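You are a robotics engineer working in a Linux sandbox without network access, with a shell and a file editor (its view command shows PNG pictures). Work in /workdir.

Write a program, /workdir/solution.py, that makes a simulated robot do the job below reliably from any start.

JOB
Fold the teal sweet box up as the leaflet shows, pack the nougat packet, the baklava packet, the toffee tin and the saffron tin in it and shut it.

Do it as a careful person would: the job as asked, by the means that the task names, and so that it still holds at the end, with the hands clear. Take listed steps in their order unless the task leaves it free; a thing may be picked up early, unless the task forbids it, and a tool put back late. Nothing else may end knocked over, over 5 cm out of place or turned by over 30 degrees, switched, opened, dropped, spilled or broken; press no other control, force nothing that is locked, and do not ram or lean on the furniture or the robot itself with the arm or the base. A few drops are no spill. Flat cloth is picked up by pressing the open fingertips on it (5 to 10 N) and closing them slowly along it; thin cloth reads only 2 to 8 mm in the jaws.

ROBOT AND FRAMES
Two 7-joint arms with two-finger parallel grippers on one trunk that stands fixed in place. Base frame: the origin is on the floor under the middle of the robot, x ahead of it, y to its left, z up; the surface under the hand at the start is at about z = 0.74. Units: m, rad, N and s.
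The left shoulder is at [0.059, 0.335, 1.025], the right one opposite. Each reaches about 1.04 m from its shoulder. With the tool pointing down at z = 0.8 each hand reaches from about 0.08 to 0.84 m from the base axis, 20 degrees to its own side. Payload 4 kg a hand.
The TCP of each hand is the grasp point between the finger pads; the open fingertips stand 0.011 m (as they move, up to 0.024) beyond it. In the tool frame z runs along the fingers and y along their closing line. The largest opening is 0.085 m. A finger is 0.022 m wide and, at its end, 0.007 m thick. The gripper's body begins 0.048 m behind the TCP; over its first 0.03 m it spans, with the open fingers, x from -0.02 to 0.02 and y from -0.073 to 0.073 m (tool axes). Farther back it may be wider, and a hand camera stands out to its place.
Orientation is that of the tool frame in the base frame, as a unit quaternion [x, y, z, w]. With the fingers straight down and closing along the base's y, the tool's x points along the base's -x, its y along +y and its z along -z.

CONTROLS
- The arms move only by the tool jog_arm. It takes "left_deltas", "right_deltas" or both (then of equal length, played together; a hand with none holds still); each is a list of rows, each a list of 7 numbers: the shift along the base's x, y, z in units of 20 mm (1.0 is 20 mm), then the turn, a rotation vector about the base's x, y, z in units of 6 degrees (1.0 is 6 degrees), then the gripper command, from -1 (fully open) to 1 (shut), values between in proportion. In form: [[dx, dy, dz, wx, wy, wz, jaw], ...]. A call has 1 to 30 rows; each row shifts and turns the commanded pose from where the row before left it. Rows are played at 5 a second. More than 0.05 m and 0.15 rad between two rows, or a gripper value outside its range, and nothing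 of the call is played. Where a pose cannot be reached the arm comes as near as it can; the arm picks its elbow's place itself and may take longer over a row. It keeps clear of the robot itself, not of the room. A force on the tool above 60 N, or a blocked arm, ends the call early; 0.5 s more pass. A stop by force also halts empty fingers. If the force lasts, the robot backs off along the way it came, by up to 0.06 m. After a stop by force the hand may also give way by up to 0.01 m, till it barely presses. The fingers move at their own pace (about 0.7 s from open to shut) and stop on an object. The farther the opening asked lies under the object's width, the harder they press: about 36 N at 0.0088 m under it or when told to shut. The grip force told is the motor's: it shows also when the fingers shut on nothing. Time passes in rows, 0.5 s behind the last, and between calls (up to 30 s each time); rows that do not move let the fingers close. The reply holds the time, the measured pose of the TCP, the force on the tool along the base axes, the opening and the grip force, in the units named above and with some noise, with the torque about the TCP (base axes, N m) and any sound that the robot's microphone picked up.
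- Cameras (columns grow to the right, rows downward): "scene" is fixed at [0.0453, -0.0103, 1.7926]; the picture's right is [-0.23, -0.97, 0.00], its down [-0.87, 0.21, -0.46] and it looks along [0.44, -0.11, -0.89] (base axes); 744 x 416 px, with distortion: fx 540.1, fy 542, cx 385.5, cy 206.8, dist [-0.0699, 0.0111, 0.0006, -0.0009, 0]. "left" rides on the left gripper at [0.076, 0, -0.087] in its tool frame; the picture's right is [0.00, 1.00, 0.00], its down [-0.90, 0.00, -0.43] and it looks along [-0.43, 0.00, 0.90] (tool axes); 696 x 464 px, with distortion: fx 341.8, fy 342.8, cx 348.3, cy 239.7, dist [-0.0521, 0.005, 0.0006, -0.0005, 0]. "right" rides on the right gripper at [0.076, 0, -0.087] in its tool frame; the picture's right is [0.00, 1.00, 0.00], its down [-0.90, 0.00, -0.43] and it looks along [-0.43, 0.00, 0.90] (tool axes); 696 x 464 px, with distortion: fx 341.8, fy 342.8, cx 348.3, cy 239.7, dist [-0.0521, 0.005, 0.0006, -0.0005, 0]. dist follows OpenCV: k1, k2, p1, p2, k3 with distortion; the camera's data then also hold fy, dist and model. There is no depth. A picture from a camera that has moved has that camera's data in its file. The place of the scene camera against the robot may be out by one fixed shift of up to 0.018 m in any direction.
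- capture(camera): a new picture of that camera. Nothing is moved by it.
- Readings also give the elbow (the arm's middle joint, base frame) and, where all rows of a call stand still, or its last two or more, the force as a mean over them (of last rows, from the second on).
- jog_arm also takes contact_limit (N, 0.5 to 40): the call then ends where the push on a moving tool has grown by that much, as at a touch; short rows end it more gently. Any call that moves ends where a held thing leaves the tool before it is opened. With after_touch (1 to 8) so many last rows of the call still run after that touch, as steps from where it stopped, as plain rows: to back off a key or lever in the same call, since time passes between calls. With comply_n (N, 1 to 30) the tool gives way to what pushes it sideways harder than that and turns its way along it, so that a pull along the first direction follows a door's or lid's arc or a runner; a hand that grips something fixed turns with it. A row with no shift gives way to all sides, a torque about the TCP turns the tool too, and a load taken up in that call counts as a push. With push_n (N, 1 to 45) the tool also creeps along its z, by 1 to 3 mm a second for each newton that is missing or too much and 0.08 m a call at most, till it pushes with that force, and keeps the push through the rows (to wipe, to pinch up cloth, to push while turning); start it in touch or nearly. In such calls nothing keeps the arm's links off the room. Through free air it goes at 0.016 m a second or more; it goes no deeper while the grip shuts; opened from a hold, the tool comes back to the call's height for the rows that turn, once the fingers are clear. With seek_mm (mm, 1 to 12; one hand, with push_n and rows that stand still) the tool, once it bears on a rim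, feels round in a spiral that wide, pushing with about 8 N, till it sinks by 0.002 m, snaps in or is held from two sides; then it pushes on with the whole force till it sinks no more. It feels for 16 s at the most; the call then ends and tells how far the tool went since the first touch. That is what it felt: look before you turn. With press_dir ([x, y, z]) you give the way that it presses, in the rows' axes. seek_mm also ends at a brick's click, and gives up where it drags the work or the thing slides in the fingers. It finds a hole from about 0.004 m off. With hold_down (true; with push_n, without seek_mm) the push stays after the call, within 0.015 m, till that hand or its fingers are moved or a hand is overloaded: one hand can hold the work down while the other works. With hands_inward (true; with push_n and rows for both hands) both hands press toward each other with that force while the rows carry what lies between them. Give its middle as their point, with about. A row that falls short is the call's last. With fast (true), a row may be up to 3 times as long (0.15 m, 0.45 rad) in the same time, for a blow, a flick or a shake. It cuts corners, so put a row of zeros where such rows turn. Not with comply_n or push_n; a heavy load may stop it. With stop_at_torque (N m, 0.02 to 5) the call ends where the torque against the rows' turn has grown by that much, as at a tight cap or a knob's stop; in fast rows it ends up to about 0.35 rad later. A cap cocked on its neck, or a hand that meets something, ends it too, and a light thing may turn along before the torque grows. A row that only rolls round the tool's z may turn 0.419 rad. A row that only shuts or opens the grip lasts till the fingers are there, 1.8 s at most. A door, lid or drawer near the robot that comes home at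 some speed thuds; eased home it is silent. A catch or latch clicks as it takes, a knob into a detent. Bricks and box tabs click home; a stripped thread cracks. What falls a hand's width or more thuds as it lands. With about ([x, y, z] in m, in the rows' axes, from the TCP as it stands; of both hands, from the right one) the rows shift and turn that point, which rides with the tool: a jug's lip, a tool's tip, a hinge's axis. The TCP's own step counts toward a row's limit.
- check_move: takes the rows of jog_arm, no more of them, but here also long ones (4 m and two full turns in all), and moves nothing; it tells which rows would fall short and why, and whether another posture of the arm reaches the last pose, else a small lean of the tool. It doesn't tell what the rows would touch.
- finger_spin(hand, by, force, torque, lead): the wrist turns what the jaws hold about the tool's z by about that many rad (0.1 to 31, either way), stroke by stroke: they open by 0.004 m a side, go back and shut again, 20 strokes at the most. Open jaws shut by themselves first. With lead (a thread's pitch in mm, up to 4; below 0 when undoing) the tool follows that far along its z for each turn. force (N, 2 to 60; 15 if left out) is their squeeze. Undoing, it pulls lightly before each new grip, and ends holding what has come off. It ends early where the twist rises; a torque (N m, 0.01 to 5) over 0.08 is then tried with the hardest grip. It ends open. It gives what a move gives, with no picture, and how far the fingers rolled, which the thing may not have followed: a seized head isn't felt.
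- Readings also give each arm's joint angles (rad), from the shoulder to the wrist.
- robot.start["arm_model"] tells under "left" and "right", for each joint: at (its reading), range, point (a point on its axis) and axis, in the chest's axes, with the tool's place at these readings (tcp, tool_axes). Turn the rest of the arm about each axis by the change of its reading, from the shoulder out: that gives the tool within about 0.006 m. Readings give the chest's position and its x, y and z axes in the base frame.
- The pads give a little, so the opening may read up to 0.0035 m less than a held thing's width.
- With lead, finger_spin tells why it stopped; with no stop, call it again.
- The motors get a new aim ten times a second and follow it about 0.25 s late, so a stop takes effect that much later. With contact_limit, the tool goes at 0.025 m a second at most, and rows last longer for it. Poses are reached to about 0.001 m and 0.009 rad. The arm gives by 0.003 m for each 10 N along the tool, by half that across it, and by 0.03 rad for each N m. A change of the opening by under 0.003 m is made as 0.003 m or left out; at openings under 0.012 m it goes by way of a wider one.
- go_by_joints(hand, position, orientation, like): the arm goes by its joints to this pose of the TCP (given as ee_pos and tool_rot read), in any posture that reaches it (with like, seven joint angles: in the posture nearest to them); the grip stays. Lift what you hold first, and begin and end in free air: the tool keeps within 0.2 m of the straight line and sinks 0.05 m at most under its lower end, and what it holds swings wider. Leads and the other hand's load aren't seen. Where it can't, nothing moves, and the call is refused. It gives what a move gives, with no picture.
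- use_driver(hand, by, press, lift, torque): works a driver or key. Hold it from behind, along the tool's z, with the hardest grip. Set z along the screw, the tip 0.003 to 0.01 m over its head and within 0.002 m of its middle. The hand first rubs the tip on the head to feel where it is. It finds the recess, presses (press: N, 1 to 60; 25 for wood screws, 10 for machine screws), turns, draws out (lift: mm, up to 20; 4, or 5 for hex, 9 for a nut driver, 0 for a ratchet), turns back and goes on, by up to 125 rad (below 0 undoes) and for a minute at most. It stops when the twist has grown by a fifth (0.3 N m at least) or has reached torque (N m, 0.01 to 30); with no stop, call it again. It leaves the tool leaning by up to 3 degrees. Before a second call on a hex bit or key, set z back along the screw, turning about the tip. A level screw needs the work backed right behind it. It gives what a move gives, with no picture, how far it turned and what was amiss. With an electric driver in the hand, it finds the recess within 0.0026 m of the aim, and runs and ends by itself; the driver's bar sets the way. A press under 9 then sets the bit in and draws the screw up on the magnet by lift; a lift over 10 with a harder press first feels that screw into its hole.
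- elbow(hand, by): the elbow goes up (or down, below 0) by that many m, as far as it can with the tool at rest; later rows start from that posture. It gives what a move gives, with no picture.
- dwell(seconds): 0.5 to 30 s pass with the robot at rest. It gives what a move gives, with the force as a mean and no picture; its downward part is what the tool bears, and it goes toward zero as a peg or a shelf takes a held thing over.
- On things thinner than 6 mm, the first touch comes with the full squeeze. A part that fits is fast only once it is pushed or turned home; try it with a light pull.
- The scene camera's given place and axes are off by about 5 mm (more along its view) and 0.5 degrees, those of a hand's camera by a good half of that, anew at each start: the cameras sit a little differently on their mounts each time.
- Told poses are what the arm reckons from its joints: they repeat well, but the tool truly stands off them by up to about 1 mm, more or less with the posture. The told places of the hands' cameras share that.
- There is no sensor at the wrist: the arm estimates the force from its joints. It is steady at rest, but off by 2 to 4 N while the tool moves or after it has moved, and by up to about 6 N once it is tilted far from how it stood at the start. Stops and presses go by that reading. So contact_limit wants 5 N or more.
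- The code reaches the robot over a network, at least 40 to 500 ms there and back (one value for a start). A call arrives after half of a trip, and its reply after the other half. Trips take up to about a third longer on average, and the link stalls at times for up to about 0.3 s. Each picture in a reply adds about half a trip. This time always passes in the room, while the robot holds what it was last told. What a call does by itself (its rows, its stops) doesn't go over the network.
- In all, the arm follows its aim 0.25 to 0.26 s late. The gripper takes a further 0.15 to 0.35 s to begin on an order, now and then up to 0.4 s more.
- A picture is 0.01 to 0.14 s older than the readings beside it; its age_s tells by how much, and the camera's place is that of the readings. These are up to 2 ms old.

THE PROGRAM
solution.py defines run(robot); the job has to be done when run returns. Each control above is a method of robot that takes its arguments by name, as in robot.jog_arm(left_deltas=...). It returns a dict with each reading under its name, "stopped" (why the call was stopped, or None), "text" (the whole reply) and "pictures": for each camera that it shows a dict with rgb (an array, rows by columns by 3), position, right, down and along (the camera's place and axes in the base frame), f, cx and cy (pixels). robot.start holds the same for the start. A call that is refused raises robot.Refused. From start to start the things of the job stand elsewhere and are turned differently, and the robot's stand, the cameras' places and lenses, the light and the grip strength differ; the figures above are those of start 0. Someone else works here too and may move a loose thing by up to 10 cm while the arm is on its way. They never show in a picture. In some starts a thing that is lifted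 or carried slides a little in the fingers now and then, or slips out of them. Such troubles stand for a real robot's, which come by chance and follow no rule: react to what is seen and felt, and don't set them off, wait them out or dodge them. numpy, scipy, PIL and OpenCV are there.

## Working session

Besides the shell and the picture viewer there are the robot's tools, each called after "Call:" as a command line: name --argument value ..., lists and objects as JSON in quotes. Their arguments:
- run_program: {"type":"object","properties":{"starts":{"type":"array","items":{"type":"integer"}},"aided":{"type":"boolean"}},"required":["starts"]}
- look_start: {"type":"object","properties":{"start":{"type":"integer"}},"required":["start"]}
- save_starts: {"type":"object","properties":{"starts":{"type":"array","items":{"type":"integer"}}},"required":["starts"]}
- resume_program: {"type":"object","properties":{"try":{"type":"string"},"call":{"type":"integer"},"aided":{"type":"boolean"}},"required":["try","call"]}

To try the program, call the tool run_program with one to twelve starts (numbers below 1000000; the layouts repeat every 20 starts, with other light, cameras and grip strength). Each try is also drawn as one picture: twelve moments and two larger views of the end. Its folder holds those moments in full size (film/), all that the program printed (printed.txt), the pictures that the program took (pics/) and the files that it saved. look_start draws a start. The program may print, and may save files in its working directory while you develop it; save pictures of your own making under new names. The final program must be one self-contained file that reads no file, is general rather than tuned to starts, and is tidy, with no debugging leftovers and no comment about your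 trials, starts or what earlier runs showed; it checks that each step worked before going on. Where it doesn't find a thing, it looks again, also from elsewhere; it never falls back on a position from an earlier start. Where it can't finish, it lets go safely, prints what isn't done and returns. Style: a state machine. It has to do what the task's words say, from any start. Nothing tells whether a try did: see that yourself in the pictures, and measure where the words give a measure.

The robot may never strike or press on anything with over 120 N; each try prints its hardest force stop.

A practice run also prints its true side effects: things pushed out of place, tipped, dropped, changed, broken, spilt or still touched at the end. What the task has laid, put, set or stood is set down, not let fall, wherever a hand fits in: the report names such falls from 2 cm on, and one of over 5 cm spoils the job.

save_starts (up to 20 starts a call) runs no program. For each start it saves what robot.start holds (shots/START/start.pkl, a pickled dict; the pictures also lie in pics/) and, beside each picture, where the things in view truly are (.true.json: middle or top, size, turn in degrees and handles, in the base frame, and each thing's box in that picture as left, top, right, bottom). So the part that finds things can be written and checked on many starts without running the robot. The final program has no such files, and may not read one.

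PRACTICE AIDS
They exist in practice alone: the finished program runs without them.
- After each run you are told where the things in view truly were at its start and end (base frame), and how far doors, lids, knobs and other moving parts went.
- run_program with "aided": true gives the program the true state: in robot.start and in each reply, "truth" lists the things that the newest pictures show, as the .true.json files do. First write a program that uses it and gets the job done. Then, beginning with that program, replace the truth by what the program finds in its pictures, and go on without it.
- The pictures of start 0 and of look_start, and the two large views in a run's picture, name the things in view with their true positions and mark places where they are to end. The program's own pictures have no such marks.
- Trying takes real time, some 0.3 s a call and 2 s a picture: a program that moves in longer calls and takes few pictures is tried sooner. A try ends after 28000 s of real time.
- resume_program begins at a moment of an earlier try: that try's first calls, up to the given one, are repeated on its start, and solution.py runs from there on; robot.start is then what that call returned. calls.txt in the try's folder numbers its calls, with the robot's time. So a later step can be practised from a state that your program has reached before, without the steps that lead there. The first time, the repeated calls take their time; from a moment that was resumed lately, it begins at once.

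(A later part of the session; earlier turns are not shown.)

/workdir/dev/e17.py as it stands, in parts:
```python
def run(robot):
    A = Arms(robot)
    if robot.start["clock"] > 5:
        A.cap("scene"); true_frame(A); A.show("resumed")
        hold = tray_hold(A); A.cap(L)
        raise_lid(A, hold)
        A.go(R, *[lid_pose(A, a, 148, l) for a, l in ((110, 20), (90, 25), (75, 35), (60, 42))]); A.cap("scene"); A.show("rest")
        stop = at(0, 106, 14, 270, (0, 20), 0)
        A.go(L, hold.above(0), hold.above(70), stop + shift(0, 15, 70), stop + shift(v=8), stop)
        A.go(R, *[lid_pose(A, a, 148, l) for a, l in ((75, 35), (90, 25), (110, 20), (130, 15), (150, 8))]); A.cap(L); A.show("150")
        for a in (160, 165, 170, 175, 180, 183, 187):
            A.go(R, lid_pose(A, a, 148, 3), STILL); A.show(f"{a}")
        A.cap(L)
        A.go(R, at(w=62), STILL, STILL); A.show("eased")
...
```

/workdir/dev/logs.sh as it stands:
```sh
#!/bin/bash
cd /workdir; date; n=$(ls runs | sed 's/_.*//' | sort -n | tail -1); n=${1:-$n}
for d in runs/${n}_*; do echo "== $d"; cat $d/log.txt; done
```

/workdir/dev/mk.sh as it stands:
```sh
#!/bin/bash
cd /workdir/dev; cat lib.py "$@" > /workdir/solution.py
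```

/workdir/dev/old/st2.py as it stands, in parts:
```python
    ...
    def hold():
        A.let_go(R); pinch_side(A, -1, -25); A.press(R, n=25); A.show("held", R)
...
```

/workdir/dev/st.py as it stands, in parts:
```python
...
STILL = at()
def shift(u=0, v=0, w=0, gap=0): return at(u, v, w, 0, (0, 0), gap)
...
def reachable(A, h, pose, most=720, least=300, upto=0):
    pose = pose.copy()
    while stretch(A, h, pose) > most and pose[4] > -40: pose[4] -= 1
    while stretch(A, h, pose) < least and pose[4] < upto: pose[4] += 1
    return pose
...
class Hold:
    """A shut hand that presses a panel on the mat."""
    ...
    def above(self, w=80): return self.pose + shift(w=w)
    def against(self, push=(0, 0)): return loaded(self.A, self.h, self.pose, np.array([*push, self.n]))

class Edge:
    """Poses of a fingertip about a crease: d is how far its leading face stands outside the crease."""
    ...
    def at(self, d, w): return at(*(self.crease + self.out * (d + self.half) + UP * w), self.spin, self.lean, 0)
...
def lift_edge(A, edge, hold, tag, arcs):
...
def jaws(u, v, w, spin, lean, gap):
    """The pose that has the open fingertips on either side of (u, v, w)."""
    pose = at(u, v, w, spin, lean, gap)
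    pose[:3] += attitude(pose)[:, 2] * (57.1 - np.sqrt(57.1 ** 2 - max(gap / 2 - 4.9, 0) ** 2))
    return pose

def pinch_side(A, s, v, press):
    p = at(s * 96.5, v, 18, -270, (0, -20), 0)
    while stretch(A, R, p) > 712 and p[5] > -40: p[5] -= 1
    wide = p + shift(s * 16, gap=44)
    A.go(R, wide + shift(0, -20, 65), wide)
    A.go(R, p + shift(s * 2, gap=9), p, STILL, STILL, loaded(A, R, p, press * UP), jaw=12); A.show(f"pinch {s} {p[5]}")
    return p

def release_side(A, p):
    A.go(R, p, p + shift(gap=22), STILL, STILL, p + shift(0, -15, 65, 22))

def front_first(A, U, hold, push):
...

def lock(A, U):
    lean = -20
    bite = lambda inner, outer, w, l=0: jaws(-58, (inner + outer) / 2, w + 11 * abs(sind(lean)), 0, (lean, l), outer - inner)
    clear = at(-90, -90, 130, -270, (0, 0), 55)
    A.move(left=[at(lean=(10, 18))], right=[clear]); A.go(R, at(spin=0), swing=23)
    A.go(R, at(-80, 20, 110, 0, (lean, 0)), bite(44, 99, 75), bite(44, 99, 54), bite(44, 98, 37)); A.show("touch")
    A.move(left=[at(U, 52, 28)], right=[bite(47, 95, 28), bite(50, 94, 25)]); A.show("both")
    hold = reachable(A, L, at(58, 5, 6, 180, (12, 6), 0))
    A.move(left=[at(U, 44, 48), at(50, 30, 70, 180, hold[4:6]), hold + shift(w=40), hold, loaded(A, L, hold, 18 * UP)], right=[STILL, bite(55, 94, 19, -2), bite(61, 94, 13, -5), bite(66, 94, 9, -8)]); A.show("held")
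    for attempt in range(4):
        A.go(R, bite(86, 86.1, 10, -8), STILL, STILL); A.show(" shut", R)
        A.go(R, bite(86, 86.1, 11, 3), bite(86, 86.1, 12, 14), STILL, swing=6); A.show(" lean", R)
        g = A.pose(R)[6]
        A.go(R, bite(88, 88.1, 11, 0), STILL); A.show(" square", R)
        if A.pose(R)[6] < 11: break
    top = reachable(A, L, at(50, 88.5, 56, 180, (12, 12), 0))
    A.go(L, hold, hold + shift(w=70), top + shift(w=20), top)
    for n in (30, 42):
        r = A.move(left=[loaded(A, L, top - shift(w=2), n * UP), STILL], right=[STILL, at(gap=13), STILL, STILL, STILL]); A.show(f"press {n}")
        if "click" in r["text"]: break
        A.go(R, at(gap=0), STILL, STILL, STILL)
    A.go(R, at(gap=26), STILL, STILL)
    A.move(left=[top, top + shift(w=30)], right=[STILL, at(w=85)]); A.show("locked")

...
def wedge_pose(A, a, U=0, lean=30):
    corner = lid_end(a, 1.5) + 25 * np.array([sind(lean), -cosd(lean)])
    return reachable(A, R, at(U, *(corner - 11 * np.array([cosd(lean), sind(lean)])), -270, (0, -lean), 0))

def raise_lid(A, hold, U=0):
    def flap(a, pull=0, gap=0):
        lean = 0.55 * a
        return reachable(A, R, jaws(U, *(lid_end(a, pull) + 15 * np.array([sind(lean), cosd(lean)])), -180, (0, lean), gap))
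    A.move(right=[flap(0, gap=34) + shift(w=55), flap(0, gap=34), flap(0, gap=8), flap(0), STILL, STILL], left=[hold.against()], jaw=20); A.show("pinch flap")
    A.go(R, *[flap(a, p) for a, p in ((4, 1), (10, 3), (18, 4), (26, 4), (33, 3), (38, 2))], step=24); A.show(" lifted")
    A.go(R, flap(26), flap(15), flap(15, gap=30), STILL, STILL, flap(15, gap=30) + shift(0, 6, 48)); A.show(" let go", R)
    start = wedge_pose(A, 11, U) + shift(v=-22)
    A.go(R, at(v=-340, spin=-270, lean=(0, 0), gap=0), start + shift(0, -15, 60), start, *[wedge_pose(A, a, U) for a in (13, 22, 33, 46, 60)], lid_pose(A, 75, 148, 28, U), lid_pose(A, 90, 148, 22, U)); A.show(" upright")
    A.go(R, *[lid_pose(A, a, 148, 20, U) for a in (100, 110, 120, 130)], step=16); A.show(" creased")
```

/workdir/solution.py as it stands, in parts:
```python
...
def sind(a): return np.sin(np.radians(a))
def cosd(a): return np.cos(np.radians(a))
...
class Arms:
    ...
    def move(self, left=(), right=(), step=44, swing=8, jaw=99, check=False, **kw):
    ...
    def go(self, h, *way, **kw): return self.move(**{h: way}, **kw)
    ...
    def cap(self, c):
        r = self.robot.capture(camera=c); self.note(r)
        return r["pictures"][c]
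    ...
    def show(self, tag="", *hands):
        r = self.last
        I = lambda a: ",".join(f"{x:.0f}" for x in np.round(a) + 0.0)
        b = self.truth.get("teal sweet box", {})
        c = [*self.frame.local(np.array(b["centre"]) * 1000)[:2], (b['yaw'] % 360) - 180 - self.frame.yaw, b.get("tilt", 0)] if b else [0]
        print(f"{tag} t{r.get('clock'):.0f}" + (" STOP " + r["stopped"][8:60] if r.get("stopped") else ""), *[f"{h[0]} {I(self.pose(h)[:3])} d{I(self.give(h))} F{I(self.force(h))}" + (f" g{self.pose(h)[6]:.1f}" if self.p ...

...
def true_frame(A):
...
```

Call:
run_program --starts '[0,4,5,9,7,8]' --aided true

```text
start 0: the program ran to its end; ended at 75 s after 32 calls; force stops 0; side effects: sweet box is still touched; picture: runs/023_start0/film.png
truly, at the start (base frame, m): teal sweet box middle [0.493, -0.027, 0.745], turned 178.0 degrees; nougat packet middle [0.588, 0.276, 0.754], turned -2.0 degrees; teal sweet box inside top [0.493, -0.029, 0.747], turned 178.0 degrees; baklava packet middle [0.361, -0.489, 0.753], turned -121.0 degrees; toffee tin middle [0.412, 0.365, 0.749], turned 15.0 degrees; saffron tin middle [0.612, -0.437, 0.753], turned -107.0 degrees; teal sweet box inner wall middle [0.498, 0.143, 0.745], turned to 0.0 degrees (shut 90.0, open 0.0); teal sweet box wall top middle [0.497, 0.116, 0.745], turned to -0.0 degrees (shut 90.0, open 0.0); teal sweet box front wall middle [0.496, 0.089, 0.745], turned to -0.0 degrees (shut 90.0, open 0.0); teal sweet box left front ear middle [0.617, 0.086, 0.745], turned to -0.0 degrees (shut 90.0, open 0.0); teal sweet box right front ear middle [0.376, 0.094, 0.745], turned to -0.0 degrees (shut 90.0, open 0.0); teal sweet box lid middle [0.486, -0.253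, 0.745], turned to 0.0 degrees (shut 90.0, open 0.0); teal sweet box back wall middle [0.489, -0.143, 0.745], turned to -0.0 degrees (shut 90.0, open 0.0); teal sweet box left lid wing middle [0.596, -0.26, 0.745], turned to 0.0 degrees (shut 90.0, open 0.0); teal sweet box right lid wing middle [0.375, -0.253, 0.745], turned to 0.0 degrees (shut 90.0, open 0.0); teal sweet box lid flap middle [0.482, -0.359, 0.745], turned to 0.0 degrees (shut 90.0, open 0.0)
truly, at the end (base frame, m): teal sweet box middle [0.494, -0.024, 0.745], turned 179.0 degrees; nougat packet middle [0.588, 0.276, 0.754], turned -2.0 degrees; teal sweet box inside top [0.494, -0.026, 0.747], turned 179.0 degrees; toffee tin middle [0.412, 0.365, 0.749], turned 15.0 degrees; grey work mat middle [0.491, -0.087, 0.742], turned -92.0 degrees; teal sweet box inner wall middle [0.499, 0.145, 0.753], turned to -0.1 degrees (shut 90.0, open 0.0); teal sweet box right side middle [0.387, -0.022, 0.767], turned to 64.3 degrees (shut 90.0, open 0.0); teal sweet box wall top middle [0.498, 0.119, 0.746], turned to 13.4 degrees (shut 90.0, open 0.0); teal sweet box front wall middle [0.497, 0.091, 0.745], turned to 0.0 degrees (shut 90.0, open 0.0); teal sweet box right front ear middle [0.415, 0.076, 0.779], turned to 70.8 degrees (shut 90.0, open 0.0); teal sweet box back wall middle [0.491, -0.14, 0.745], turned to 0.1 degrees (shut 90.0, open 0.0); teal sweet box right back ear middle [0.384, -0.137, 0.767], turned to -0.0 degrees (shut 90.0, open 0.0); teal sweet box left front ear middle [0.58, 0.072, 0.78], turned to 70.2 degrees (shut 90.0, open 0.0); teal sweet box left side middle [0.602, -0.027, 0.767], turned to 62.4 degrees (shut 90.0, open 0.0); teal sweet box left back ear middle [0.599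, -0.142, 0.767], turned to 0.0 degrees (shut 90.0, open 0.0); teal sweet box lid middle [0.488, -0.251, 0.746], turned to -0.1 degrees (shut 90.0, open 0.0)
truly, parts that move: teal sweet box inner wall turns from 90 (shut) to 0 (open) degrees: 0 at the start, -1.5 to 0 on the way, -0.1 at the end; teal sweet box wall top turns from 90 (shut) to 0 (open) degrees: -0 at the start, -0 to 13.4 on the way, 13.4 at the end; teal sweet box front wall turns from 90 (shut) to 0 (open) degrees: -0 at the start, -0 to 0.3 on the way, 0 at the end; teal sweet box left front ear turns from 90 (shut) to 0 (open) degrees: -0 at the start, -0 to 139.5 on the way, 70.2 at the end; teal sweet box right front ear turns from 90 (shut) to 0 (open) degrees: -0 at the start, -0 to 139.9 on the way, 70.8 at the end; teal sweet box lid turns from 90 (shut) to 0 (open) degrees: 0 at the start, -0.1 to 0 on the way, -0.1 at the end; teal sweet box back wall turns from 90 (shut) to 0 (open) degrees: -0 at the start, -0 to 0.1 on the way, 0.1 at the end; teal sweet box left lid wing turns from 90 (shut) to 0 (open) degrees: 0 at the start, 0 to 0 on the way, 0 at the end

start 4: the program ran to its end; ended at 68 s after 26 calls; force stops 0; side effects: sweet box is still touched; picture: runs/023_start4/film.png
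truly, at the start (base frame, m): teal sweet box middle [0.447, 0.043, 0.745], turned 180.0 degrees; nougat packet middle [0.382, 0.391, 0.753], turned -159.0 degrees; teal sweet box inside top [0.447, 0.042, 0.747], turned 180.0 degrees; baklava packet middle [0.491, -0.435, 0.752], turned 58.0 degrees; toffee tin middle [0.503, 0.393, 0.752], turned -148.0 degrees; saffron tin middle [0.401, -0.362, 0.753], turned 63.0 degrees; teal sweet box lid middle [0.446, -0.183, 0.745], turned to 0.0 degrees (shut 90.0, open 0.0); teal sweet box left lid wing middle [0.557, -0.187, 0.745], turned to 0.0 degrees (shut 90.0, open 0.0); teal sweet box lid flap middle [0.446, -0.289, 0.745], turned to 0.0 degrees (shut 90.0, open 0.0); teal sweet box wall top middle [0.448, 0.186, 0.745], turned to -0.0 degrees (shut 90.0, open 0.0); teal sweet box inner wall middle [0.448, 0.213, 0.745], turned to 0.0 degrees (shut 90.0, open 0.0); teal sweet box front wall middle [0.448, 0.159, 0.745], turned to -0.0 degrees (shut 90.0, open 0.0); teal sweet box right front ear middle [0.327, 0.161, 0.745], turned to -0.0 degrees (shut 90.0, open 0.0); teal sweet box back wall middle [0.447, -0.073, 0.745], turned to -0.0 degrees (shut 90.0, open 0.0); teal sweet box right lid wing middle [0.335, -0.186, 0.745], turned to 0.0 degrees (shut 90.0, open 0.0); teal sweet box left back ear middle [0.567, -0.073, 0.745], turned to 0.0 degrees (shut 90.0, open 0.0)
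truly, at the end (base frame, m): teal sweet box middle [0.454, 0.047, 0.745], turned 179.0 degrees; nougat packet middle [0.382, 0.391, 0.753], turned -159.0 degrees; teal sweet box inside top [0.454, 0.045, 0.747], turned 179.0 degrees; baklava packet middle [0.491, -0.435, 0.752], turned 57.0 degrees; toffee tin middle [0.503, 0.393, 0.752], turned -147.0 degrees; grey work mat middle [0.448, -0.016, 0.742], turned -90.0 degrees; teal sweet box inner wall middle [0.456, 0.216, 0.752], turned to -1.1 degrees (shut 90.0, open 0.0); teal sweet box right side middle [0.347, 0.048, 0.767], turned to 63.9 degrees (shut 90.0, open 0.0); teal sweet box wall top middle [0.456, 0.19, 0.746], turned to 13.5 degrees (shut 90.0, open 0.0); teal sweet box front wall middle [0.456, 0.163, 0.745], turned to 0.0 degrees (shut 90.0, open 0.0); teal sweet box right front ear middle [0.373, 0.146, 0.779], turned to 71.1 degrees (shut 90.0, open 0.0); teal sweet box back wall middle [0.453, -0.069, 0.746], turned to 0.2 degrees (shut 90.0, open 0.0); teal sweet box right back ear middle [0.346, -0.067, 0.767], turned to 0.0 degrees (shut 90.0, open 0.0); teal sweet box left front ear middle [0.539, 0.142, 0.78], turned to 73.5 degrees (shut 90.0, open 0.0); teal sweet box left side middle [0.562, 0.046, 0.767], turned to 61.7 degrees (shut 90.0, open 0.0); teal sweet box left back ear middle [0.561, -0.07, 0.767], turned to -0.1 degrees (shut 90.0, open 0.0)
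truly, parts that move: teal sweet box lid turns from 90 (shut) to 0 (open) degrees: 0 at the start, 0 to 0 on the way, 0 at the end; teal sweet box left lid wing turns from 90 (shut) to 0 (open) degrees: 0 at the start, 0 to 0 on the way, 0 at the end; teal sweet box lid flap turns from 90 (shut) to 0 (open) degrees: 0 at the start, 0 to 0 on the way, 0 at the end; teal sweet box wall top turns from 90 (shut) to 0 (open) degrees: -0 at the start, -0 to 13.5 on the way, 13.5 at the end; teal sweet box inner wall turns from 90 (shut) to 0 (open) degrees: 0 at the start, -1.5 to 0 on the way, -1.1 at the end; teal sweet box front wall turns from 90 (shut) to 0 (open) degrees: -0 at the start, -0 to 0.2 on the way, 0 at the end; teal sweet box right front ear turns from 90 (shut) to 0 (open) degrees: -0 at the start, -0 to 140.8 on the way, 71.1 at the end; teal sweet box back wall turns from 90 (shut) to 0 (open) degrees: -0 at the start, -0 to 0.2 on the way, 0.2 at the end

start 5: the program ran to its end; ended at 71 s after 29 calls; force stops 0; side effects: sweet box is still touched; picture: runs/023_start5/film.png
truly, at the start (base frame, m): teal sweet box middle [0.649, 0.129, 0.745], turned 177.0 degrees; nougat packet middle [0.604, 0.545, 0.75], turned 36.0 degrees; teal sweet box inside top [0.649, 0.128, 0.747], turned 177.0 degrees; baklava packet middle [0.61, -0.377, 0.75], turned 9.0 degrees; toffee tin middle [0.731, 0.431, 0.753], turned 42.0 degrees; saffron tin middle [0.658, -0.282, 0.753], turned -64.0 degrees; teal sweet box right front ear middle [0.534, 0.252, 0.745], turned to -0.0 degrees (shut 90.0, open 0.0); teal sweet box right side middle [0.528, 0.135, 0.745], turned to 0.0 degrees (shut 90.0, open 0.0); teal sweet box front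 wall middle [0.654, 0.245, 0.745], turned to -0.0 degrees (shut 90.0, open 0.0); teal sweet box wall top middle [0.655, 0.272, 0.745], turned to -0.0 degrees (shut 90.0, open 0.0); teal sweet box inner wall middle [0.656, 0.299, 0.745], turned to 0.0 degrees (shut 90.0, open 0.0); teal sweet box right lid wing middle [0.528, -0.095, 0.745], turned to 0.0 degrees (shut 90.0, open 0.0); teal sweet box right back ear middle [0.523, 0.019, 0.745], turned to 0.0 degrees (shut 90.0, open 0.0); grey work mat middle [0.646, 0.07, 0.742], turned -93.0 degrees; teal sweet box lid flap middle [0.634, -0.203, 0.745], turned to 0.0 degrees (shut 90.0, open 0.0); teal sweet box lid middle [0.639, -0.097, 0.745], turned to 0.0 degrees (shut 90.0, open 0.0)
truly, at the end (base frame, m): teal sweet box middle [0.65, 0.131, 0.745], turned 177.0 degrees; nougat packet middle [0.604, 0.545, 0.75], turned 36.0 degrees; teal sweet box inside top [0.65, 0.13, 0.747], turned 177.0 degrees; baklava packet middle [0.61, -0.377, 0.75], turned 9.0 degrees; saffron tin middle [0.658, -0.282, 0.753], turned -64.0 degrees; grey work mat middle [0.646, 0.07, 0.742], turned -93.0 degrees; teal sweet box right side middle [0.543, 0.136, 0.767], turned to 62.6 degrees (shut 90.0, open 0.0); teal sweet box inner wall middle [0.658, 0.301, 0.746], turned to -1.4 degrees (shut 90.0, open 0.0); teal sweet box wall top middle [0.657, 0.274, 0.746], turned to 2.3 degrees (shut 90.0, open 0.0); teal sweet box front wall middle [0.656, 0.247, 0.745], turned to 0.0 degrees (shut 90.0, open 0.0); teal sweet box right front ear middle [0.572, 0.233, 0.779], turned to 69.9 degrees (shut 90.0, open 0.0); teal sweet box back wall middle [0.645, 0.016, 0.745], turned to 0.1 degrees (shut 90.0, open 0.0); teal sweet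 box right back ear middle [0.538, 0.021, 0.767], turned to 0.0 degrees (shut 90.0, open 0.0); teal sweet box left front ear middle [0.739, 0.226, 0.78], turned to 69.4 degrees (shut 90.0, open 0.0); teal sweet box left side middle [0.759, 0.126, 0.766], turned to 60.2 degrees (shut 90.0, open 0.0); teal sweet box left back ear middle [0.754, 0.011, 0.766], turned to 0.0 degrees (shut 90.0, open 0.0)
truly, parts that move: teal sweet box right front ear turns from 90 (shut) to 0 (open) degrees: -0 at the start, -0 to 137.9 on the way, 69.9 at the end; teal sweet box right side turns from 90 (shut) to 0 (open) degrees: 0 at the start, 0 to 132.4 on the way, 62.6 at the end; teal sweet box front wall turns from 90 (shut) to 0 (open) degrees: -0 at the start, -0 to -0 on the way, 0 at the end; teal sweet box wall top turns from 90 (shut) to 0 (open) degrees: -0 at the start, -0 to 2.3 on the way, 2.3 at the end; teal sweet box inner wall turns from 90 (shut) to 0 (open) degrees: 0 at the start, -1.5 to 0 on the way, -1.4 at the end; teal sweet box right lid wing turns from 90 (shut) to 0 (open) degrees: 0 at the start, 0 to 0 on the way, 0 at the end; teal sweet box right back ear turns from 90 (shut) to 0 (open) degrees: 0 at the start, 0 to 0 on the way, 0 at the end; teal sweet box lid flap turns from 90 (shut) to 0 (open) degrees: 0 at the start, 0 to 0 on the way, 0 at the end

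start 9: the program ran to its end; ended at 142 s after 56 calls; force stops 0; side effects: none; picture: runs/023_start9/film.png
truly, at the start (base frame, m): teal sweet box middle [0.493, 0.194, 0.745], turned -177.0 degrees; nougat packet middle [0.433, 0.478, 0.754], turned -38.0 degrees; teal sweet box inside top [0.494, 0.192, 0.747], turned -177.0 degrees; baklava packet middle [0.39, -0.247, 0.754], turned -143.0 degrees; toffee tin middle [0.608, 0.481, 0.753], turned 85.0 degrees; saffron tin middle [0.585, -0.336, 0.749], turned -106.0 degrees; teal sweet box right lid wing middle [0.394, -0.041, 0.745], turned to 0.0 degrees (shut 90.0, open 0.0); teal sweet box right back ear middle [0.379, 0.073, 0.745], turned to 0.0 degrees (shut 90.0, open 0.0); teal sweet box lid middle [0.504, -0.032, 0.745], turned to 0.0 degrees (shut 90.0, open 0.0); teal sweet box inner wall middle [0.485, 0.363, 0.745], turned to 0.0 degrees (shut 90.0, open 0.0); teal sweet box wall top middle [0.487, 0.337, 0.745], turned to -0.0 degrees (shut 90.0, open 0.0); teal sweet box back wall middle [0.499, 0.078, 0.745], turned to -0.0 degrees (shut 90.0, open 0.0); teal sweet box front wall middle [0.488, 0.309, 0.745], turned to -0.0 degrees (shut 90.0, open 0.0); teal sweet box lid flap middle [0.509, -0.138, 0.745], turned to 0.0 degrees (shut 90.0, open 0.0); teal sweet box right front ear middle [0.367, 0.305, 0.745], turned to -0.0 degrees (shut 90.0, open 0.0); grey work mat middle [0.496, 0.134, 0.742], turned -87.0 degrees
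truly, at the end (base frame, m): teal sweet box middle [0.487, 0.193, 0.745], turned -177.0 degrees; nougat packet middle [0.433, 0.479, 0.754], turned -38.0 degrees; teal sweet box inside top [0.487, 0.192, 0.747], turned -177.0 degrees; baklava packet middle [0.391, -0.246, 0.754], turned -143.0 degrees; toffee tin middle [0.609, 0.481, 0.753], turned 85.0 degrees; saffron tin middle [0.585, -0.336, 0.749], turned -106.0 degrees; teal sweet box left front ear middle [0.565, 0.298, 0.778], turned to 64.4 degrees (shut 90.0, open 0.0); teal sweet box right front ear middle [0.396, 0.293, 0.778], turned to 57.1 degrees (shut 90.0, open 0.0); teal sweet box inner wall middle [0.479, 0.352, 0.776], turned to 0.4 degrees (shut 90.0, open 0.0); teal sweet box front wall middle [0.481, 0.309, 0.749], turned to 9.4 degrees (shut 90.0, open 0.0); teal sweet box wall top middle [0.48, 0.334, 0.756], turned to 38.2 degrees (shut 90.0, open 0.0); teal sweet box left side middle [0.594, 0.198, 0.767], turned to 65.4 degrees (shut 90.0, open 0.0); teal sweet box right side middle [0.379, 0.188, 0.767], turned to 61.8 degrees (shut 90.0, open 0.0); grey work mat middle [0.497, 0.134, 0.742], turned -87.0 degrees; teal sweet box right back ear middle [0.385, 0.073, 0.767], turned to 0.0 degrees (shut 90.0, open 0.0); teal sweet box left back ear middle [0.599, 0.083, 0.767], turned to 0.2 degrees (shut 90.0, open 0.0)
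truly, parts that move: teal sweet box right lid wing turns from 90 (shut) to 0 (open) degrees: 0 at the start, 0 to 0 on the way, 0 at the end; teal sweet box right back ear turns from 90 (shut) to 0 (open) degrees: 0 at the start, 0 to 0 on the way, 0 at the end; teal sweet box lid turns from 90 (shut) to 0 (open) degrees: 0 at the start, 0 to 0 on the way, 0 at the end; teal sweet box inner wall turns from 90 (shut) to 0 (open) degrees: 0 at the start, -1.4 to 11.3 on the way, 0.4 at the end; teal sweet box wall top turns from 90 (shut) to 0 (open) degrees: -0 at the start, -0 to 78.6 on the way, 38.2 at the end; teal sweet box back wall turns from 90 (shut) to 0 (open) degrees: -0 at the start, -0.7 to 0.3 on the way, 0.2 at the end; teal sweet box front wall turns from 90 (shut) to 0 (open) degrees: -0 at the start, -0 to 48.1 on the way, 9.4 at the end; teal sweet box lid flap turns from 90 (shut) to 0 (open) degrees: 0 at the start, 0 to 0 on the way, 0 at the end

start 7: the program ran to its end; ended at 68 s after 29 calls; force stops 0; side effects: sweet box is still touched; picture: runs/023_start7/film.png
truly, at the start (base frame, m): teal sweet box middle [0.656, 0.044, 0.745], turned 179.0 degrees; nougat packet middle [0.564, 0.391, 0.753], turned -37.0 degrees; teal sweet box inside top [0.656, 0.042, 0.747], turned 179.0 degrees; baklava packet middle [0.486, -0.383, 0.754], turned 114.0 degrees; toffee tin middle [0.724, 0.28, 0.753], turned -132.0 degrees; saffron tin middle [0.571, -0.39, 0.753], turned -74.0 degrees; teal sweet box right lid wing middle [0.543, -0.184, 0.745], turned to 0.0 degrees (shut 90.0, open 0.0); teal sweet box right back ear middle [0.535, -0.07, 0.745], turned to 0.0 degrees (shut 90.0, open 0.0); teal sweet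 box inner wall middle [0.658, 0.214, 0.745], turned to 0.0 degrees (shut 90.0, open 0.0); teal sweet box lid middle [0.654, -0.182, 0.745], turned to 0.0 degrees (shut 90.0, open 0.0); teal sweet box right front ear middle [0.537, 0.163, 0.745], turned to -0.0 degrees (shut 90.0, open 0.0); teal sweet box wall top middle [0.658, 0.187, 0.745], turned to -0.0 degrees (shut 90.0, open 0.0); teal sweet box front wall middle [0.658, 0.16, 0.745], turned to -0.0 degrees (shut 90.0, open 0.0); teal sweet box back wall middle [0.655, -0.072, 0.745], turned to -0.0 degrees (shut 90.0, open 0.0); teal sweet box lid flap middle [0.653, -0.288, 0.745], turned to 0.0 degrees (shut 90.0, open 0.0); grey work mat middle [0.656, -0.016, 0.742], turned -91.0 degrees
truly, at the end (base frame, m): teal sweet box middle [0.659, 0.046, 0.745], turned 179.0 degrees; nougat packet middle [0.564, 0.391, 0.753], turned -37.0 degrees; teal sweet box inside top [0.659, 0.044, 0.747], turned 179.0 degrees; baklava packet middle [0.486, -0.383, 0.754], turned 114.0 degrees; toffee tin middle [0.724, 0.281, 0.753], turned -132.0 degrees; saffron tin middle [0.571, -0.39, 0.753], turned -74.0 degrees; teal sweet box inner wall middle [0.661, 0.215, 0.753], turned to -1.0 degrees (shut 90.0, open 0.0); teal sweet box right side middle [0.551, 0.047, 0.767], turned to 62.5 degrees (shut 90.0, open 0.0); grey work mat middle [0.656, -0.016, 0.742], turned -91.0 degrees; teal sweet box wall top middle [0.661, 0.189, 0.746], turned to 15.0 degrees (shut 90.0, open 0.0); teal sweet box front wall middle [0.66, 0.162, 0.745], turned to 0.0 degrees (shut 90.0, open 0.0); teal sweet box right front ear middle [0.577, 0.145, 0.779], turned to 69.9 degrees (shut 90.0, open 0.0); teal sweet box back wall middle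 [0.658, -0.07, 0.746], turned to 0.2 degrees (shut 90.0, open 0.0); teal sweet box right back ear middle [0.55, -0.068, 0.767], turned to 0.0 degrees (shut 90.0, open 0.0); teal sweet box left front ear middle [0.744, 0.142, 0.78], turned to 72.6 degrees (shut 90.0, open 0.0); teal sweet box left side middle [0.767, 0.045, 0.767], turned to 61.0 degrees (shut 90.0, open 0.0)
truly, parts that move: teal sweet box right lid wing turns from 90 (shut) to 0 (open) degrees: 0 at the start, 0 to 0 on the way, 0 at the end; teal sweet box right back ear turns from 90 (shut) to 0 (open) degrees: 0 at the start, 0 to 0 on the way, 0 at the end; teal sweet box inner wall turns from 90 (shut) to 0 (open) degrees: 0 at the start, -1.5 to 0 on the way, -1 at the end; teal sweet box lid turns from 90 (shut) to 0 (open) degrees: 0 at the start, 0 to 0 on the way, 0 at the end; teal sweet box right front ear turns from 90 (shut) to 0 (open) degrees: -0 at the start, -0 to 138.8 on the way, 69.9 at the end; teal sweet box wall top turns from 90 (shut) to 0 (open) degrees: -0 at the start, -0 to 15 on the way, 15 at the end; teal sweet box front wall turns from 90 (shut) to 0 (open) degrees: -0 at the start, -0 to 0.6 on the way, 0 at the end; teal sweet box back wall turns from 90 (shut) to 0 (open) degrees: -0 at the start, -0 to 0.2 on the way, 0.2 at the end

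start 8: the program ran to its end; ended at 63 s after 26 calls; force stops 0; side effects: sweet box is still touched; picture: runs/023_start8/film.png
truly, at the start (base frame, m): teal sweet box middle [0.565, -0.034, 0.745], turned -180.0 degrees; nougat packet middle [0.458, 0.372, 0.75], turned -128.0 degrees; teal sweet box inside top [0.565, -0.035, 0.747], turned -180.0 degrees; baklava packet middle [0.681, -0.492, 0.753], turned -10.0 degrees; toffee tin middle [0.676, 0.264, 0.753], turned -12.0 degrees; saffron tin middle [0.577, -0.496, 0.752], turned 167.0 degrees; teal sweet box lid middle [0.566, -0.26, 0.745], turned to 0.0 degrees (shut 90.0, open 0.0); teal sweet box right lid wing middle [0.455, -0.264, 0.745], turned to 0.0 degrees (shut 90.0, open 0.0); teal sweet box lid flap middle [0.566, -0.366, 0.745], turned to 0.0 degrees (shut 90.0, open 0.0); teal sweet box back wall middle [0.565, -0.15, 0.745], turned to -0.0 degrees (shut 90.0, open 0.0); teal sweet box right back ear middle [0.445, -0.149, 0.745], turned to 0.0 degrees (shut 90.0, open 0.0); teal sweet box left lid wing middle [0.676, -0.263, 0.745], turned to 0.0 degrees (shut 90.0, open 0.0); teal sweet box right front ear middle [0.444, 0.083, 0.745], turned to -0.0 degrees (shut 90.0, open 0.0); grey work mat middle [0.565, -0.093, 0.742], turned -90.0 degrees; teal sweet box inner wall middle [0.564, 0.136, 0.745], turned to 0.0 degrees (shut 90.0, open 0.0); teal sweet box wall top middle [0.564, 0.109, 0.745], turned to -0.0 degrees (shut 90.0, open 0.0)
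truly, at the end (base frame, m): teal sweet box middle [0.568, -0.03, 0.745], turned -180.0 degrees; nougat packet middle [0.458, 0.372, 0.75], turned -128.0 degrees; teal sweet box inside top [0.568, -0.032, 0.747], turned -180.0 degrees; baklava packet middle [0.681, -0.492, 0.753], turned -10.0 degrees; toffee tin middle [0.676, 0.264, 0.753], turned -12.0 degrees; saffron tin middle [0.577, -0.496, 0.752], turned 167.0 degrees; grey work mat middle [0.565, -0.093, 0.742], turned -90.0 degrees; teal sweet box inner wall middle [0.566, 0.139, 0.753], turned to -0.9 degrees (shut 90.0, open 0.0); teal sweet box right side middle [0.46, -0.031, 0.767], turned to 61.7 degrees (shut 90.0, open 0.0); teal sweet box wall top middle [0.567, 0.113, 0.746], turned to 14.8 degrees (shut 90.0, open 0.0); teal sweet box front wall middle [0.567, 0.085, 0.745], turned to 0.0 degrees (shut 90.0, open 0.0); teal sweet box right front ear middle [0.483, 0.067, 0.78], turned to 69.8 degrees (shut 90.0, open 0.0); teal sweet box back wall middle [0.569, -0.146, 0.746], turned to 0.2 degrees (shut 90.0, open 0.0); teal sweet box right back ear middle [0.461, -0.146, 0.767], turned to 0.0 degrees (shut 90.0, open 0.0); teal sweet box left front ear middle [0.652, 0.067, 0.78], turned to 72.4 degrees (shut 90.0, open 0.0); teal sweet box left side middle [0.677, -0.03, 0.766], turned to 59.4 degrees (shut 90.0, open 0.0)
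truly, parts that move: teal sweet box lid turns from 90 (shut) to 0 (open) degrees: 0 at the start, 0 to 0 on the way, 0 at the end; teal sweet box right lid wing turns from 90 (shut) to 0 (open) degrees: 0 at the start, 0 to 0 on the way, 0 at the end; teal sweet box lid flap turns from 90 (shut) to 0 (open) degrees: 0 at the start, 0 to 0 on the way, 0 at the end; teal sweet box back wall turns from 90 (shut) to 0 (open) degrees: -0 at the start, -0 to 0.2 on the way, 0.2 at the end; teal sweet box right back ear turns from 90 (shut) to 0 (open) degrees: 0 at the start, 0 to 0 on the way, 0 at the end; teal sweet box left lid wing turns from 90 (shut) to 0 (open) degrees: 0 at the start, 0 to 0 on the way, 0 at the end; teal sweet box right front ear turns from 90 (shut) to 0 (open) degrees: -0 at the start, -0 to 138.5 on the way, 69.8 at the end; teal sweet box inner wall turns from 90 (shut) to 0 (open) degrees: 0 at the start, -1.5 to 0 on the way, -0.9 at the end
```

```bash
cd /workdir/dev; ./logs.sh | cut -c1-230
```

```text
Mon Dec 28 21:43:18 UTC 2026
== runs/023_start0
side-1 z0 0.1 give 0.4 t14 l -139,19,27 d0,0,-1 F0,0,2 r 40,-13,8 d11,3,21 F6,0,29 rs=5 
side-1 z0 -0.1 give 6.8 t20 l -146,18,25 d-7,-1,-2 F-8,0,2 r 41,-13,8 d12,3,21 F5,0,27 rs=38 
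 over t23 l -87,18,24 d-3,0,-1 F-5,1,1 rs=134 
side1 z0 0.5 give 0.2 t31 l 138,19,23 d0,1,0 F1,0,1 r -43,-13,7 d0,3,16 F-5,0,27 ls=8 rs=67 box-2,1,0,0
side1 z0 -0.1 give 7.1 t36 l 145,19,26 d7,1,3 F15,-1,4 r -42,-13,7 d1,3,16 F-5,0,24 ls=41 
 over t39 l 87,19,28 d3,1,2 F6,1,2 ls=132 
ear11 t46 l 66,60,14 d0,-1,0 F0,0,2 lfe=140 ls=62 
ear-11 t54 l -65,60,13 d1,0,-1 F1,0,1 lfe=70 rfe=140 rs=65 
front z0 -0.2 give -0.7 t62 l -21,169,58 d1,-1,-1 F2,-1,1 r -42,-14,7 d4,-1,16 F-2,-6,25 iw=-2 wt=4 rfe=71 
front z0 0.1 give -0.8 t69 l -22,168,59 d0,-1,0 F2,1,0 r -42,-14,7 d5,-1,16 F-1,-5,26 wt=9 
front z0 0.1 give -1.2 t75 l -21,168,59 d1,-1,0 F2,1,0 r -42,-14,7 d5,-1,16 F-1,-5,25 wt=13 
gave up
== runs/023_start4
side-1 z0 -0.8 give 9.7 t16 l -148,19,25 d-10,0,-2 F-14,-1,1 r 40,-13,6 d10,4,20 F5,-1,28 rs=31 
 over t18 l -87,18,24 d-4,0,-1 F-7,-1,1 rs=134 
side1 z0 -0.9 give 9.2 t27 l 147,20,27 d9,1,5 F14,0,2 r -46,-15,6 d-3,2,15 F-10,-6,31 ls=35 rs=66 
 over t30 l 87,18,25 d3,0,1 F5,0,1 ls=133 
ear11 t38 l 66,60,14 d0,-1,0 F-2,0,2 ls=62 lfe=139 
ear-11 t46 l -66,60,14 d0,0,0 F0,1,2 rfe=141 lfe=74 
front z0 -0.9 give 0.2 t55 l -21,169,58 d0,0,0 F1,1,-2 r -45,-14,6 d1,-1,15 F-7,-12,31 wt=5 iw=-2 rfe=71 rs=64 
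front z0 -0.2 give -0.1 t61 l -21,169,58 d0,0,0 F0,1,-2 r -45,-15,6 d1,-1,15 F-7,-11,28 wt=9 
front z0 -0.0 give -0.3 t67 l -22,169,58 d0,0,0 F0,1,-1 r -45,-15,6 d1,-1,15 F-6,-9,27 wt=14 
gave up
== runs/023_start5
side-1 z0 -0.6 give 0.5 t15 l -140,19,28 d0,0,1 F0,0,0 r 39,-12,7 d11,5,25 F5,1,20 rs=8 
side-1 z0 -0.0 give 4.7 t21 l -144,18,26 d-5,0,-2 F-6,-1,-3 r 39,-12,7 d11,5,25 F6,1,20 rs=42 
 over t24 l -87,18,26 d-3,0,1 F-7,-1,3 rs=132 
side1 z0 -0.5 give 9.3 t33 l 147,21,28 d9,2,5 F13,1,4 r -43,-12,7 d3,6,22 F-5,-4,24 rs=66 ls=33 box-2,1,0,0
 over t36 l 87,19,30 d3,1,3 F5,0,2 ls=128 box-2,1,0,0
ear11 t42 l 66,61,14 d0,1,0 F-2,1,1 ls=60 lfe=138 
ear-11 t49 l -65,61,13 d1,1,0 F0,1,0 rfe=138 rs=64 lfe=70 
front z0 -0.7 give 0.7 t59 l -22,169,57 d0,1,0 F-1,0,1 r -42,-12,7 d7,2,22 F0,-5,23 rfe=70 wt=2 iw=-2 
front z0 -0.3 give 1.1 t64 l -22,170,57 d0,1,1 F0,1,0 r -42,-12,7 d7,2,22 F-2,-5,22  
front z0 0.2 give 1.2 t70 l -22,170,57 d0,1,0 F0,0,0 r -42,-12,7 d7,2,22 F-1,-4,22  
gave up
== runs/023_start7
side-1 z0 -0.6 give -0.3 t14 l -139,19,28 d0,0,1 F0,0,0 r 39,-13,7 d12,4,25 F6,1,24 rs=2 
side-1 z0 -0.1 give 8.8 t20 l -148,18,24 d-9,-1,-3 F-12,0,0 r 38,-13,6 d11,4,25 F5,1,26 rs=33 
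 over t22 l -87,17,25 d-4,-1,0 F-5,-2,2 rs=133 
side1 z0 -0.6 give 8.2 t30 l 146,21,31 d8,2,7 F15,1,4 r -44,-13,7 d2,4,21 F-8,-2,29 ls=34 rs=66 
 over t33 l 87,19,30 d3,1,2 F7,-1,1 ls=130 
ear11 t40 l 66,61,13 d0,0,0 F0,0,0 ls=61 lfe=138 
ear-11 t48 l -66,61,14 d0,0,0 F-1,1,1 rfe=139 rs=63 lfe=73 
front z0 -0.8 give -0.1 t56 l -23,168,55 d0,0,0 F-2,-2,1 r -43,-13,6 d6,-1,21 F-5,-6,28 iw=-2 rfe=70 wt=4 
front z0 -0.1 give -0.6 t61 l -23,167,55 d0,-1,0 F-1,-1,-1 r -43,-13,7 d6,-1,21 F-5,-6,28 wt=10 
front z0 0.1 give 0.0 t67 l -23,168,54 d0,0,-1 F-1,-1,0 r -43,-13,7 d6,0,21 F-3,-5,27 wt=15 
gave up
== runs/023_start8
side-1 z0 -0.7 give 9.4 t14 l -148,19,25 d-9,0,-2 F-11,0,-3 r 40,-12,6 d12,4,21 F6,4,26 rs=31 
 over t17 l -88,17,24 d-4,-1,0 F-6,-1,0 rs=132 
side1 z0 -0.7 give 8.8 t24 l 146,23,27 d9,4,5 F16,2,2 r -43,-13,6 d2,2,17 F-8,-1,31 ls=33 rs=66 box-1,2,1,0
 over t27 l 87,20,28 d3,2,2 F7,1,2 ls=129 box-1,2,1,0
ear11 t34 l 67,60,14 d1,0,1 F1,0,0 ls=60 lfe=139 
ear-11 t42 l -65,60,14 d1,0,0 F1,1,0 rfe=138 rs=62 lfe=72 
front z0 -0.9 give 0.2 t50 l -23,168,57 d0,0,0 F1,0,-3 r -42,-14,6 d5,-2,17 F-4,-6,29 rfe=70 iw=-2 wt=6 
front z0 0.1 give 0.5 t56 l -22,169,57 d0,0,1 F1,-1,-2 r -42,-14,6 d6,-2,17 F-4,-6,29 wt=10 
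front z0 -0.1 give 0.7 t62 l -22,169,57 d0,1,0 F1,0,-2 r -42,-14,6 d5,-2,17 F-4,-5,29 wt=15 
gave up
== runs/023_start9
side-1 z0 -0.5 give -0.6 t16 l -138,19,28 d1,1,0 F2,1,-2 r 39,-12,7 d10,6,25 F4,1,26 rs=2 
side-1 z0 0.0 give 7.2 t23 l -146,21,26 d-7,2,-2 F-10,0,1 r 39,-12,7 d9,6,25 F3,3,26 rs=35 
 over t26 l -87,19,24 d-3,1,-1 F-5,-1,1 rs=132 box2,1,0,0
side1 z0 -0.6 give 8.9 t35 l 146,20,29 d9,2,6 F14,-1,3 r -46,-15,7 d-2,4,21 F-10,-4,33 ls=37 rs=67 
 over t38 l 88,20,27 d4,2,2 F7,0,1 ls=130 
ear11 t46 l 68,60,14 d2,0,0 F1,1,0 ls=62 lfe=140 
ear-11 t55 l -65,62,13 d1,1,-1 F1,0,-1 rfe=138 rs=64 lfe=72 
front z0 -0.9 give 1.4 t65 l -21,169,56 d2,1,0 F1,0,-2 r -45,-15,7 d2,0,20 F-6,-9,31 wt=7 rfe=73 
front z0 0.1 give 1.4 t72 l -21,169,57 d1,1,0 F0,1,0 r -45,-15,7 d1,0,20 F-7,-8,30 wt=14 
front z0 -0.1 give 3.2 t78 l -21,171,56 d1,3,0 F2,2,-1 r -44,-15,7 d2,0,20 F-5,-9,31 iw=11 wt=41 fw=18 
 out t81 l -18,209,7 d2,1,0 F1,0,-1 iw=0 wt=17 fw=2 
 up t84 l -18,95,67 d2,1,1 F2,4,1 iw=10 wt=79 fw=48 rfe=82 lfe=82 
 rest t86 l -18,165,37 d2,1,1 F0,0,-1 iw=1 wt=39 fw=21 rfe=73 lfe=72 
pinch -1 -20.0 t91 l 22,165,37 d2,1,1 F1,0,-1 r -94,-16,21 d5,2,13 F1,3,15 g2.8 wt=41 fw=16 rfe=76 rs=88 box4,-2,-1,0
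 raise t94 l 22,93,86 d2,1,0 F1,-1,-1 r -94,-16,21 d5,2,13 F2,2,14 g2.8 iw=0 wt=39 box4,-2,-1,0
 hook t96 l 22,55,59 d2,2,0 F1,0,-1 r -94,-16,21 d5,2,13 F2,2,14 g2.8  box4,-2,-1,0
near free t98 l 22,54,59 d2,1,0 F0,0,-1 rfe=73 rs=67 box8,-3,0,0
pinch 1 -20.0 t103 l 22,54,59 d2,1,0 F1,0,-1 r 96,-55,22 d0,0,4 F2,1,2 g2.8 fw=9 ls=89 box0,-2,0,0
 down t105 l 22,50,40 d2,1,0 F1,0,-1 r 96,-56,22 d0,-1,4 F2,1,2 g2.8  box0,-3,0,0
far free t107 l 22,50,41 d2,1,1 F1,0,0 fw=15 ls=66 box-6,-3,0,0
touch t117 l 28,53,41 d2,1,1 F0,0,-1 r -54,72,43 d3,1,7 F3,2,7 g53.6 fw=10 rfe=67 rs=88 box-9,-3,2,0
both t119 l 22,53,29 d2,1,1 F1,1,0 r -52,76,41 d5,4,15 F4,2,14 g45.5 fw=0 rs=92 box-10,-3,2,0
held t121 l 59,7,4 d5,1,8 F1,1,13 r -59,79,12 d-1,-1,0 F-2,1,1 g27.6 fw=9 rfe=57 rs=67 box-10,-3,2,0
 shut t123 r -59,85,14 d-1,-1,0 F1,0,0  box-10,-3,2,0
 lean t125 r -60,84,16 d-2,-2,0 F1,0,1 rfe=43 rs=65 box-10,-3,2,0
 square t127 r -59,88,16 d-1,-1,1 F1,1,-1 rfe=53 rs=62 box-10,-3,2,0
press 30 t132 l 44,90,39 d2,1,1 F1,-1,0 r -59,87,15 d-1,-1,0 F1,0,-2 g12.9 rfe=49 lfe=66 box-10,-3,2,0
press 42 t136 l 42,91,32 d2,1,1 F1,2,0 r -59,87,15 d-1,-1,0 F1,0,-2 g12.9 lfe=64 box-10,-3,2,0
locked t142 l 52,90,87 d2,1,1 F0,1,-1 r -59,88,86 d-1,0,1 F0,1,0 g25.9 rfe=57 box-10,-3,2,0
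```

```bash
cd /workdir/dev
grep -n "def front_first" -A12 ../runs/016_start2/solution.py | cut -c1-220; grep -n "def lift_edge" -A14 ../runs/016_start2/solution.py | cut -c1-220; grep -n "def arc" -A4 ../runs/016_start2/solution.py | cut -c1-220;  grep -h "^front\|^ crease" ../runs/01[56]_start*/log.txt | cut -c1-150
```

```text
247:def front_first(A, U, hold):
248-    h = L
249-    e = Edge(A, L, (U, 143), (0, 1), 50, 180, 6)
250-    lift_edge(A, e, hold, "front", 12, 40, 4)
251-    way = lambda *pts: [at(U, v, z, lean=(0, l)) for v, z, l in pts]
252-    A.move(left=[e.arc(50, 9), e.arc(60, 7), e.at(16, 43)], right=[hold.against()]); A.show(" crease", h)
253-    A.go(h, *way((185, 44, 5), (203, 24, 18), (197, 7, 30)))
254-    A.go(h, *way((180, 8, 35), (168, 23, 35), (152, 40, 35), (132, 53, 35), (110, 60, 35), (94, 64, 35)), step=16); A.show(" up", h)
255-    A.move(left=way((125, 56, 35), (150, 40, 35), (162, 32, 35)), right=[STILL, STILL, hold.above(70)]); A.show(" rest", h)
256-
257-def front_roll(A, U=25):
258-    way = lambda *pts: [at(U, v, z, lean=(4, l)) for v, z, l in pts]
259-    A.go(L, at(U))
191:def lift_edge(A, edge, hold, tag, push=12, top=38, rate=2.5, slow=None):
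192-    h = edge.h
193-    for attempt in range(3):
194-        z0 = land(A, edge, hold)
195-        first = [(0, 0, 3), (0, push / 2, 3), (0, push, 2)]
196-        arcs = [(a, push) for a in (4, 8, *np.arange(8 + rate, 24, rate), 27, 32, top)]
197-        if slow and attempt == 0:
198-            stroke(A, edge, hold, first); out = []
199-            if slow not in A.live: A.cap(L)
200-            for step in arcs:
201-                A.move(**{h: [edge.arc(*step), STILL, STILL]})
202-                out.append(f"{step[0]:.0f}:{A.truth.get(slow, {}).get('now', -99):.1f},z{A.pose(h)[2] - edge.crease[2]:.1f},g{A.give(h) @ edge.out:.1f},F{A.force(h) @ edge.out:.1f}/{A.force(h)[2]:.1f}")
203-            print(*out)
204-        else: stroke(A, edge, hold, first + arcs)
205-        A.show(f"{tag} z0 {z0:.1f} give {A.give(h) @ edge.out:.1f}")
176:    def arc(self, a, push, down=0):
177-        along, across = self.out * cosd(a) + UP * sind(a), UP * cosd(a) - self.out * sind(a)
178-        return loaded(self.A, self.h, self.at(self.length * cosd(a), self.length * sind(a)), push * along - min(2, a / 6) * across + down * UP)
179-
180-def stroke(A, edge, hold, steps):
front z0 -0.6 give 8.3 t64 l 0,190,30 d2,8,0 F0,14,3 r 2,-22,7 d9,1,18 F4,-1,22 wt=14 iw=13 fw=5 rfe=71 
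 crease t65 l 1,170,45 d1,5,2 F-2,9,7 wt=42 iw=21 fw=0 
front z0 -0.8 give 8.7 t60 l -20,190,30 d2,9,0 F1,11,2 r -43,-13,6 d4,1,17 F-5,-7,29 wt=12 iw=12 fw=6 rfe=72 rs=64 
 crease t61 l -20,171,45 d0,6,2 F-2,9,6 wt=44 iw=19 fw=0 
front z0 -1.1 give 8.6 t66 l -20,190,29 d2,9,0 F0,13,2 r -43,-14,6 d2,0,15 F-3,-9,29 wt=12 iw=12 fw=6 rfe=73 
 crease t67 l -19,172,44 d1,6,2 F-2,9,7 wt=42 iw=20 fw=0 
front z0 -0.7 give 10.1 t64 l -20,192,30 d2,10,2 F2,10,3 r -46,-13,6 d2,2,20 F-7,-6,23 rfe=71 fw=8 wt=11 iw=10 
 crease t65 l -21,173,44 d-1,8,2 F-1,7,6 fw=0 wt=44 iw=17 
```

```bash
cd /workdir/dev; python3 - <<'E'
s=open('st.py').read()
a=s.index('def front_first'); b=s.index('def lock')
s=s[:a]+'''def front_first(A, U, hold):
    e = Edge(A, L, (U, 143), (0, 1), 50, 180, 6, 5)
    lift_edge(A, e, hold, "front", [(a, 12) for a in (4, 8, 12, 16, 20, 27, 32, 40, 46)] + [(53, 9), (60, 7)])
    way = lambda *pts: [reachable(A, L, at(U, v, z, 180, (0, l))) for v, z, l in pts]
    A.move(left=[e.at(16, 43)] + way((185, 44, 5), (206, 24, 18), (206, 7, 30)), right=[hold.against()]); A.show(" out", L)
    A.go(L, *way((196, 6, 30), (192, 9, 30), (187, 15, 30), (179, 22, 30), (164, 28, 30), (146, 31, 30), (133, 29, 30), (124, 24, 30)), step=20); A.show(" over", L)
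    def grip(fw, slope, r=20, gap=0):
        v, w = np.array([91.5, 1.5]) + 48.2 * np.array([cosd(fw), sind(fw)]) + r * np.array([cosd(slope), sind(slope)])
        return reachable(A, L, jaws(U, v, w, 180, (0, 90 - slope), gap))
    A.go(L, *way((146, 33, 30), (172, 40, 30), (184, 56, 28)), grip(0, 63, 72), grip(0, 63, 72, 44), STILL, STILL, grip(0, 63, 22, 44)); A.show(" fork", L)
    A.go(L, grip(0, 63, 20, 8), grip(0, 63), STILL, STILL, jaw=14); A.show(" pinch", L)
    A.go(L, *[grip(*x) for x in ((12, 68), (24, 75), (36, 82), (50, 88), (62, 92), (74, 95))], STILL); A.show(" pull")
    A.go(L, grip(52, 92), grip(32, 88), grip(32, 88, gap=26), STILL, STILL, grip(32, 88, 70, 26)); A.show(" let go", L)
    A.move(left=[at(U, 150, 98, gap=0), *way((180, 75, 25), (168, 34, 33))], right=[hold.above(0), hold.above(70)]); A.show(" rest", L)

def front_roll(A, U):
    way = lambda u, *pts: [reachable(A, L, at(u, v, z, 180, (4, l))) for v, z, l in pts]
    A.go(L, *way(U, (166, 32, 33)))
    p = pinch_side(A, -1, -20, 10)
    A.go(L, *way(U, (146, 30, 35), (135, 38, 35), (121, 47, 35), (105, 55, 34), (88, 62, 31)), step=18); A.show(" raise")
    A.go(L, *way(U, (70, 64, 25), (58, 62, 20), (53, 59, 18)), step=14); A.show(" hook")
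    release_side(A, p); A.show("near free", L)
    p = pinch_side(A, 1, -55, 0)
    A.go(L, *way(U, (51, 50, 18), (49, 40, 18)), step=8); A.show(" down")
    release_side(A, p); A.show("far free", L)

'''+s[b:]
s=s.replace('''((4, 1), (10, 3), (18, 4), (26, 4), (33, 3), (38, 2))], step=24)''','''((4, 1), (10, 3), (18, 4), (26, 4), (34, 3), (43, 2), (52, 1), (60, 0))], step=36)''')
s=s.replace('lean = 0.55 * a','lean = 0.5 * a')
s=s.replace('''A.go(R, flap(26), flap(15), flap(15, gap=30), STILL, STILL, flap(15, gap=30) + shift(0, 6, 48))''','''A.go(R, flap(48), flap(35), flap(22), flap(22, gap=36), STILL, STILL, flap(22, gap=36) + shift(0, 10, 48))''')
s=s.replace('start = wedge_pose(A, 11, U) + shift(v=-22)','start = wedge_pose(A, 12, U) + shift(v=-24)').replace('(13, 22, 33, 46, 60)','(14, 23, 34, 46, 60)')
s=s.replace('for attempt in range(3):\n        z0 = land','for attempt in range(4):\n        z0 = land')
open('st.py','w').write(s)
s=open('e17.py').read()
s=s.replace('''        A.cap("scene")
        true_frame(A)
        front_first(A, -20, hold, 20 if k in (0, 4, 5) else 24)''','''        old, hold = hold, Hold(A, R, -10, 8, 24)
        A.move(right=[old.above(0), old.above(12), hold.above(12), hold.above(0)], left=[at(-30, 180, 85)])
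        A.cap("scene")
        true_frame(A)
        front_first(A, -10, hold)''')
open('e17.py','w').write(s)
E
./mk.sh st.py e17.py; python3 fake.py 5;  sed -i 's/robot.start\["clock"\] > 5/True/' ../solution.py; python3 fake.py 2; ./mk.sh st.py e17.py
```

```text
5 ok 104.0 49
2 ok 42.1 18
```

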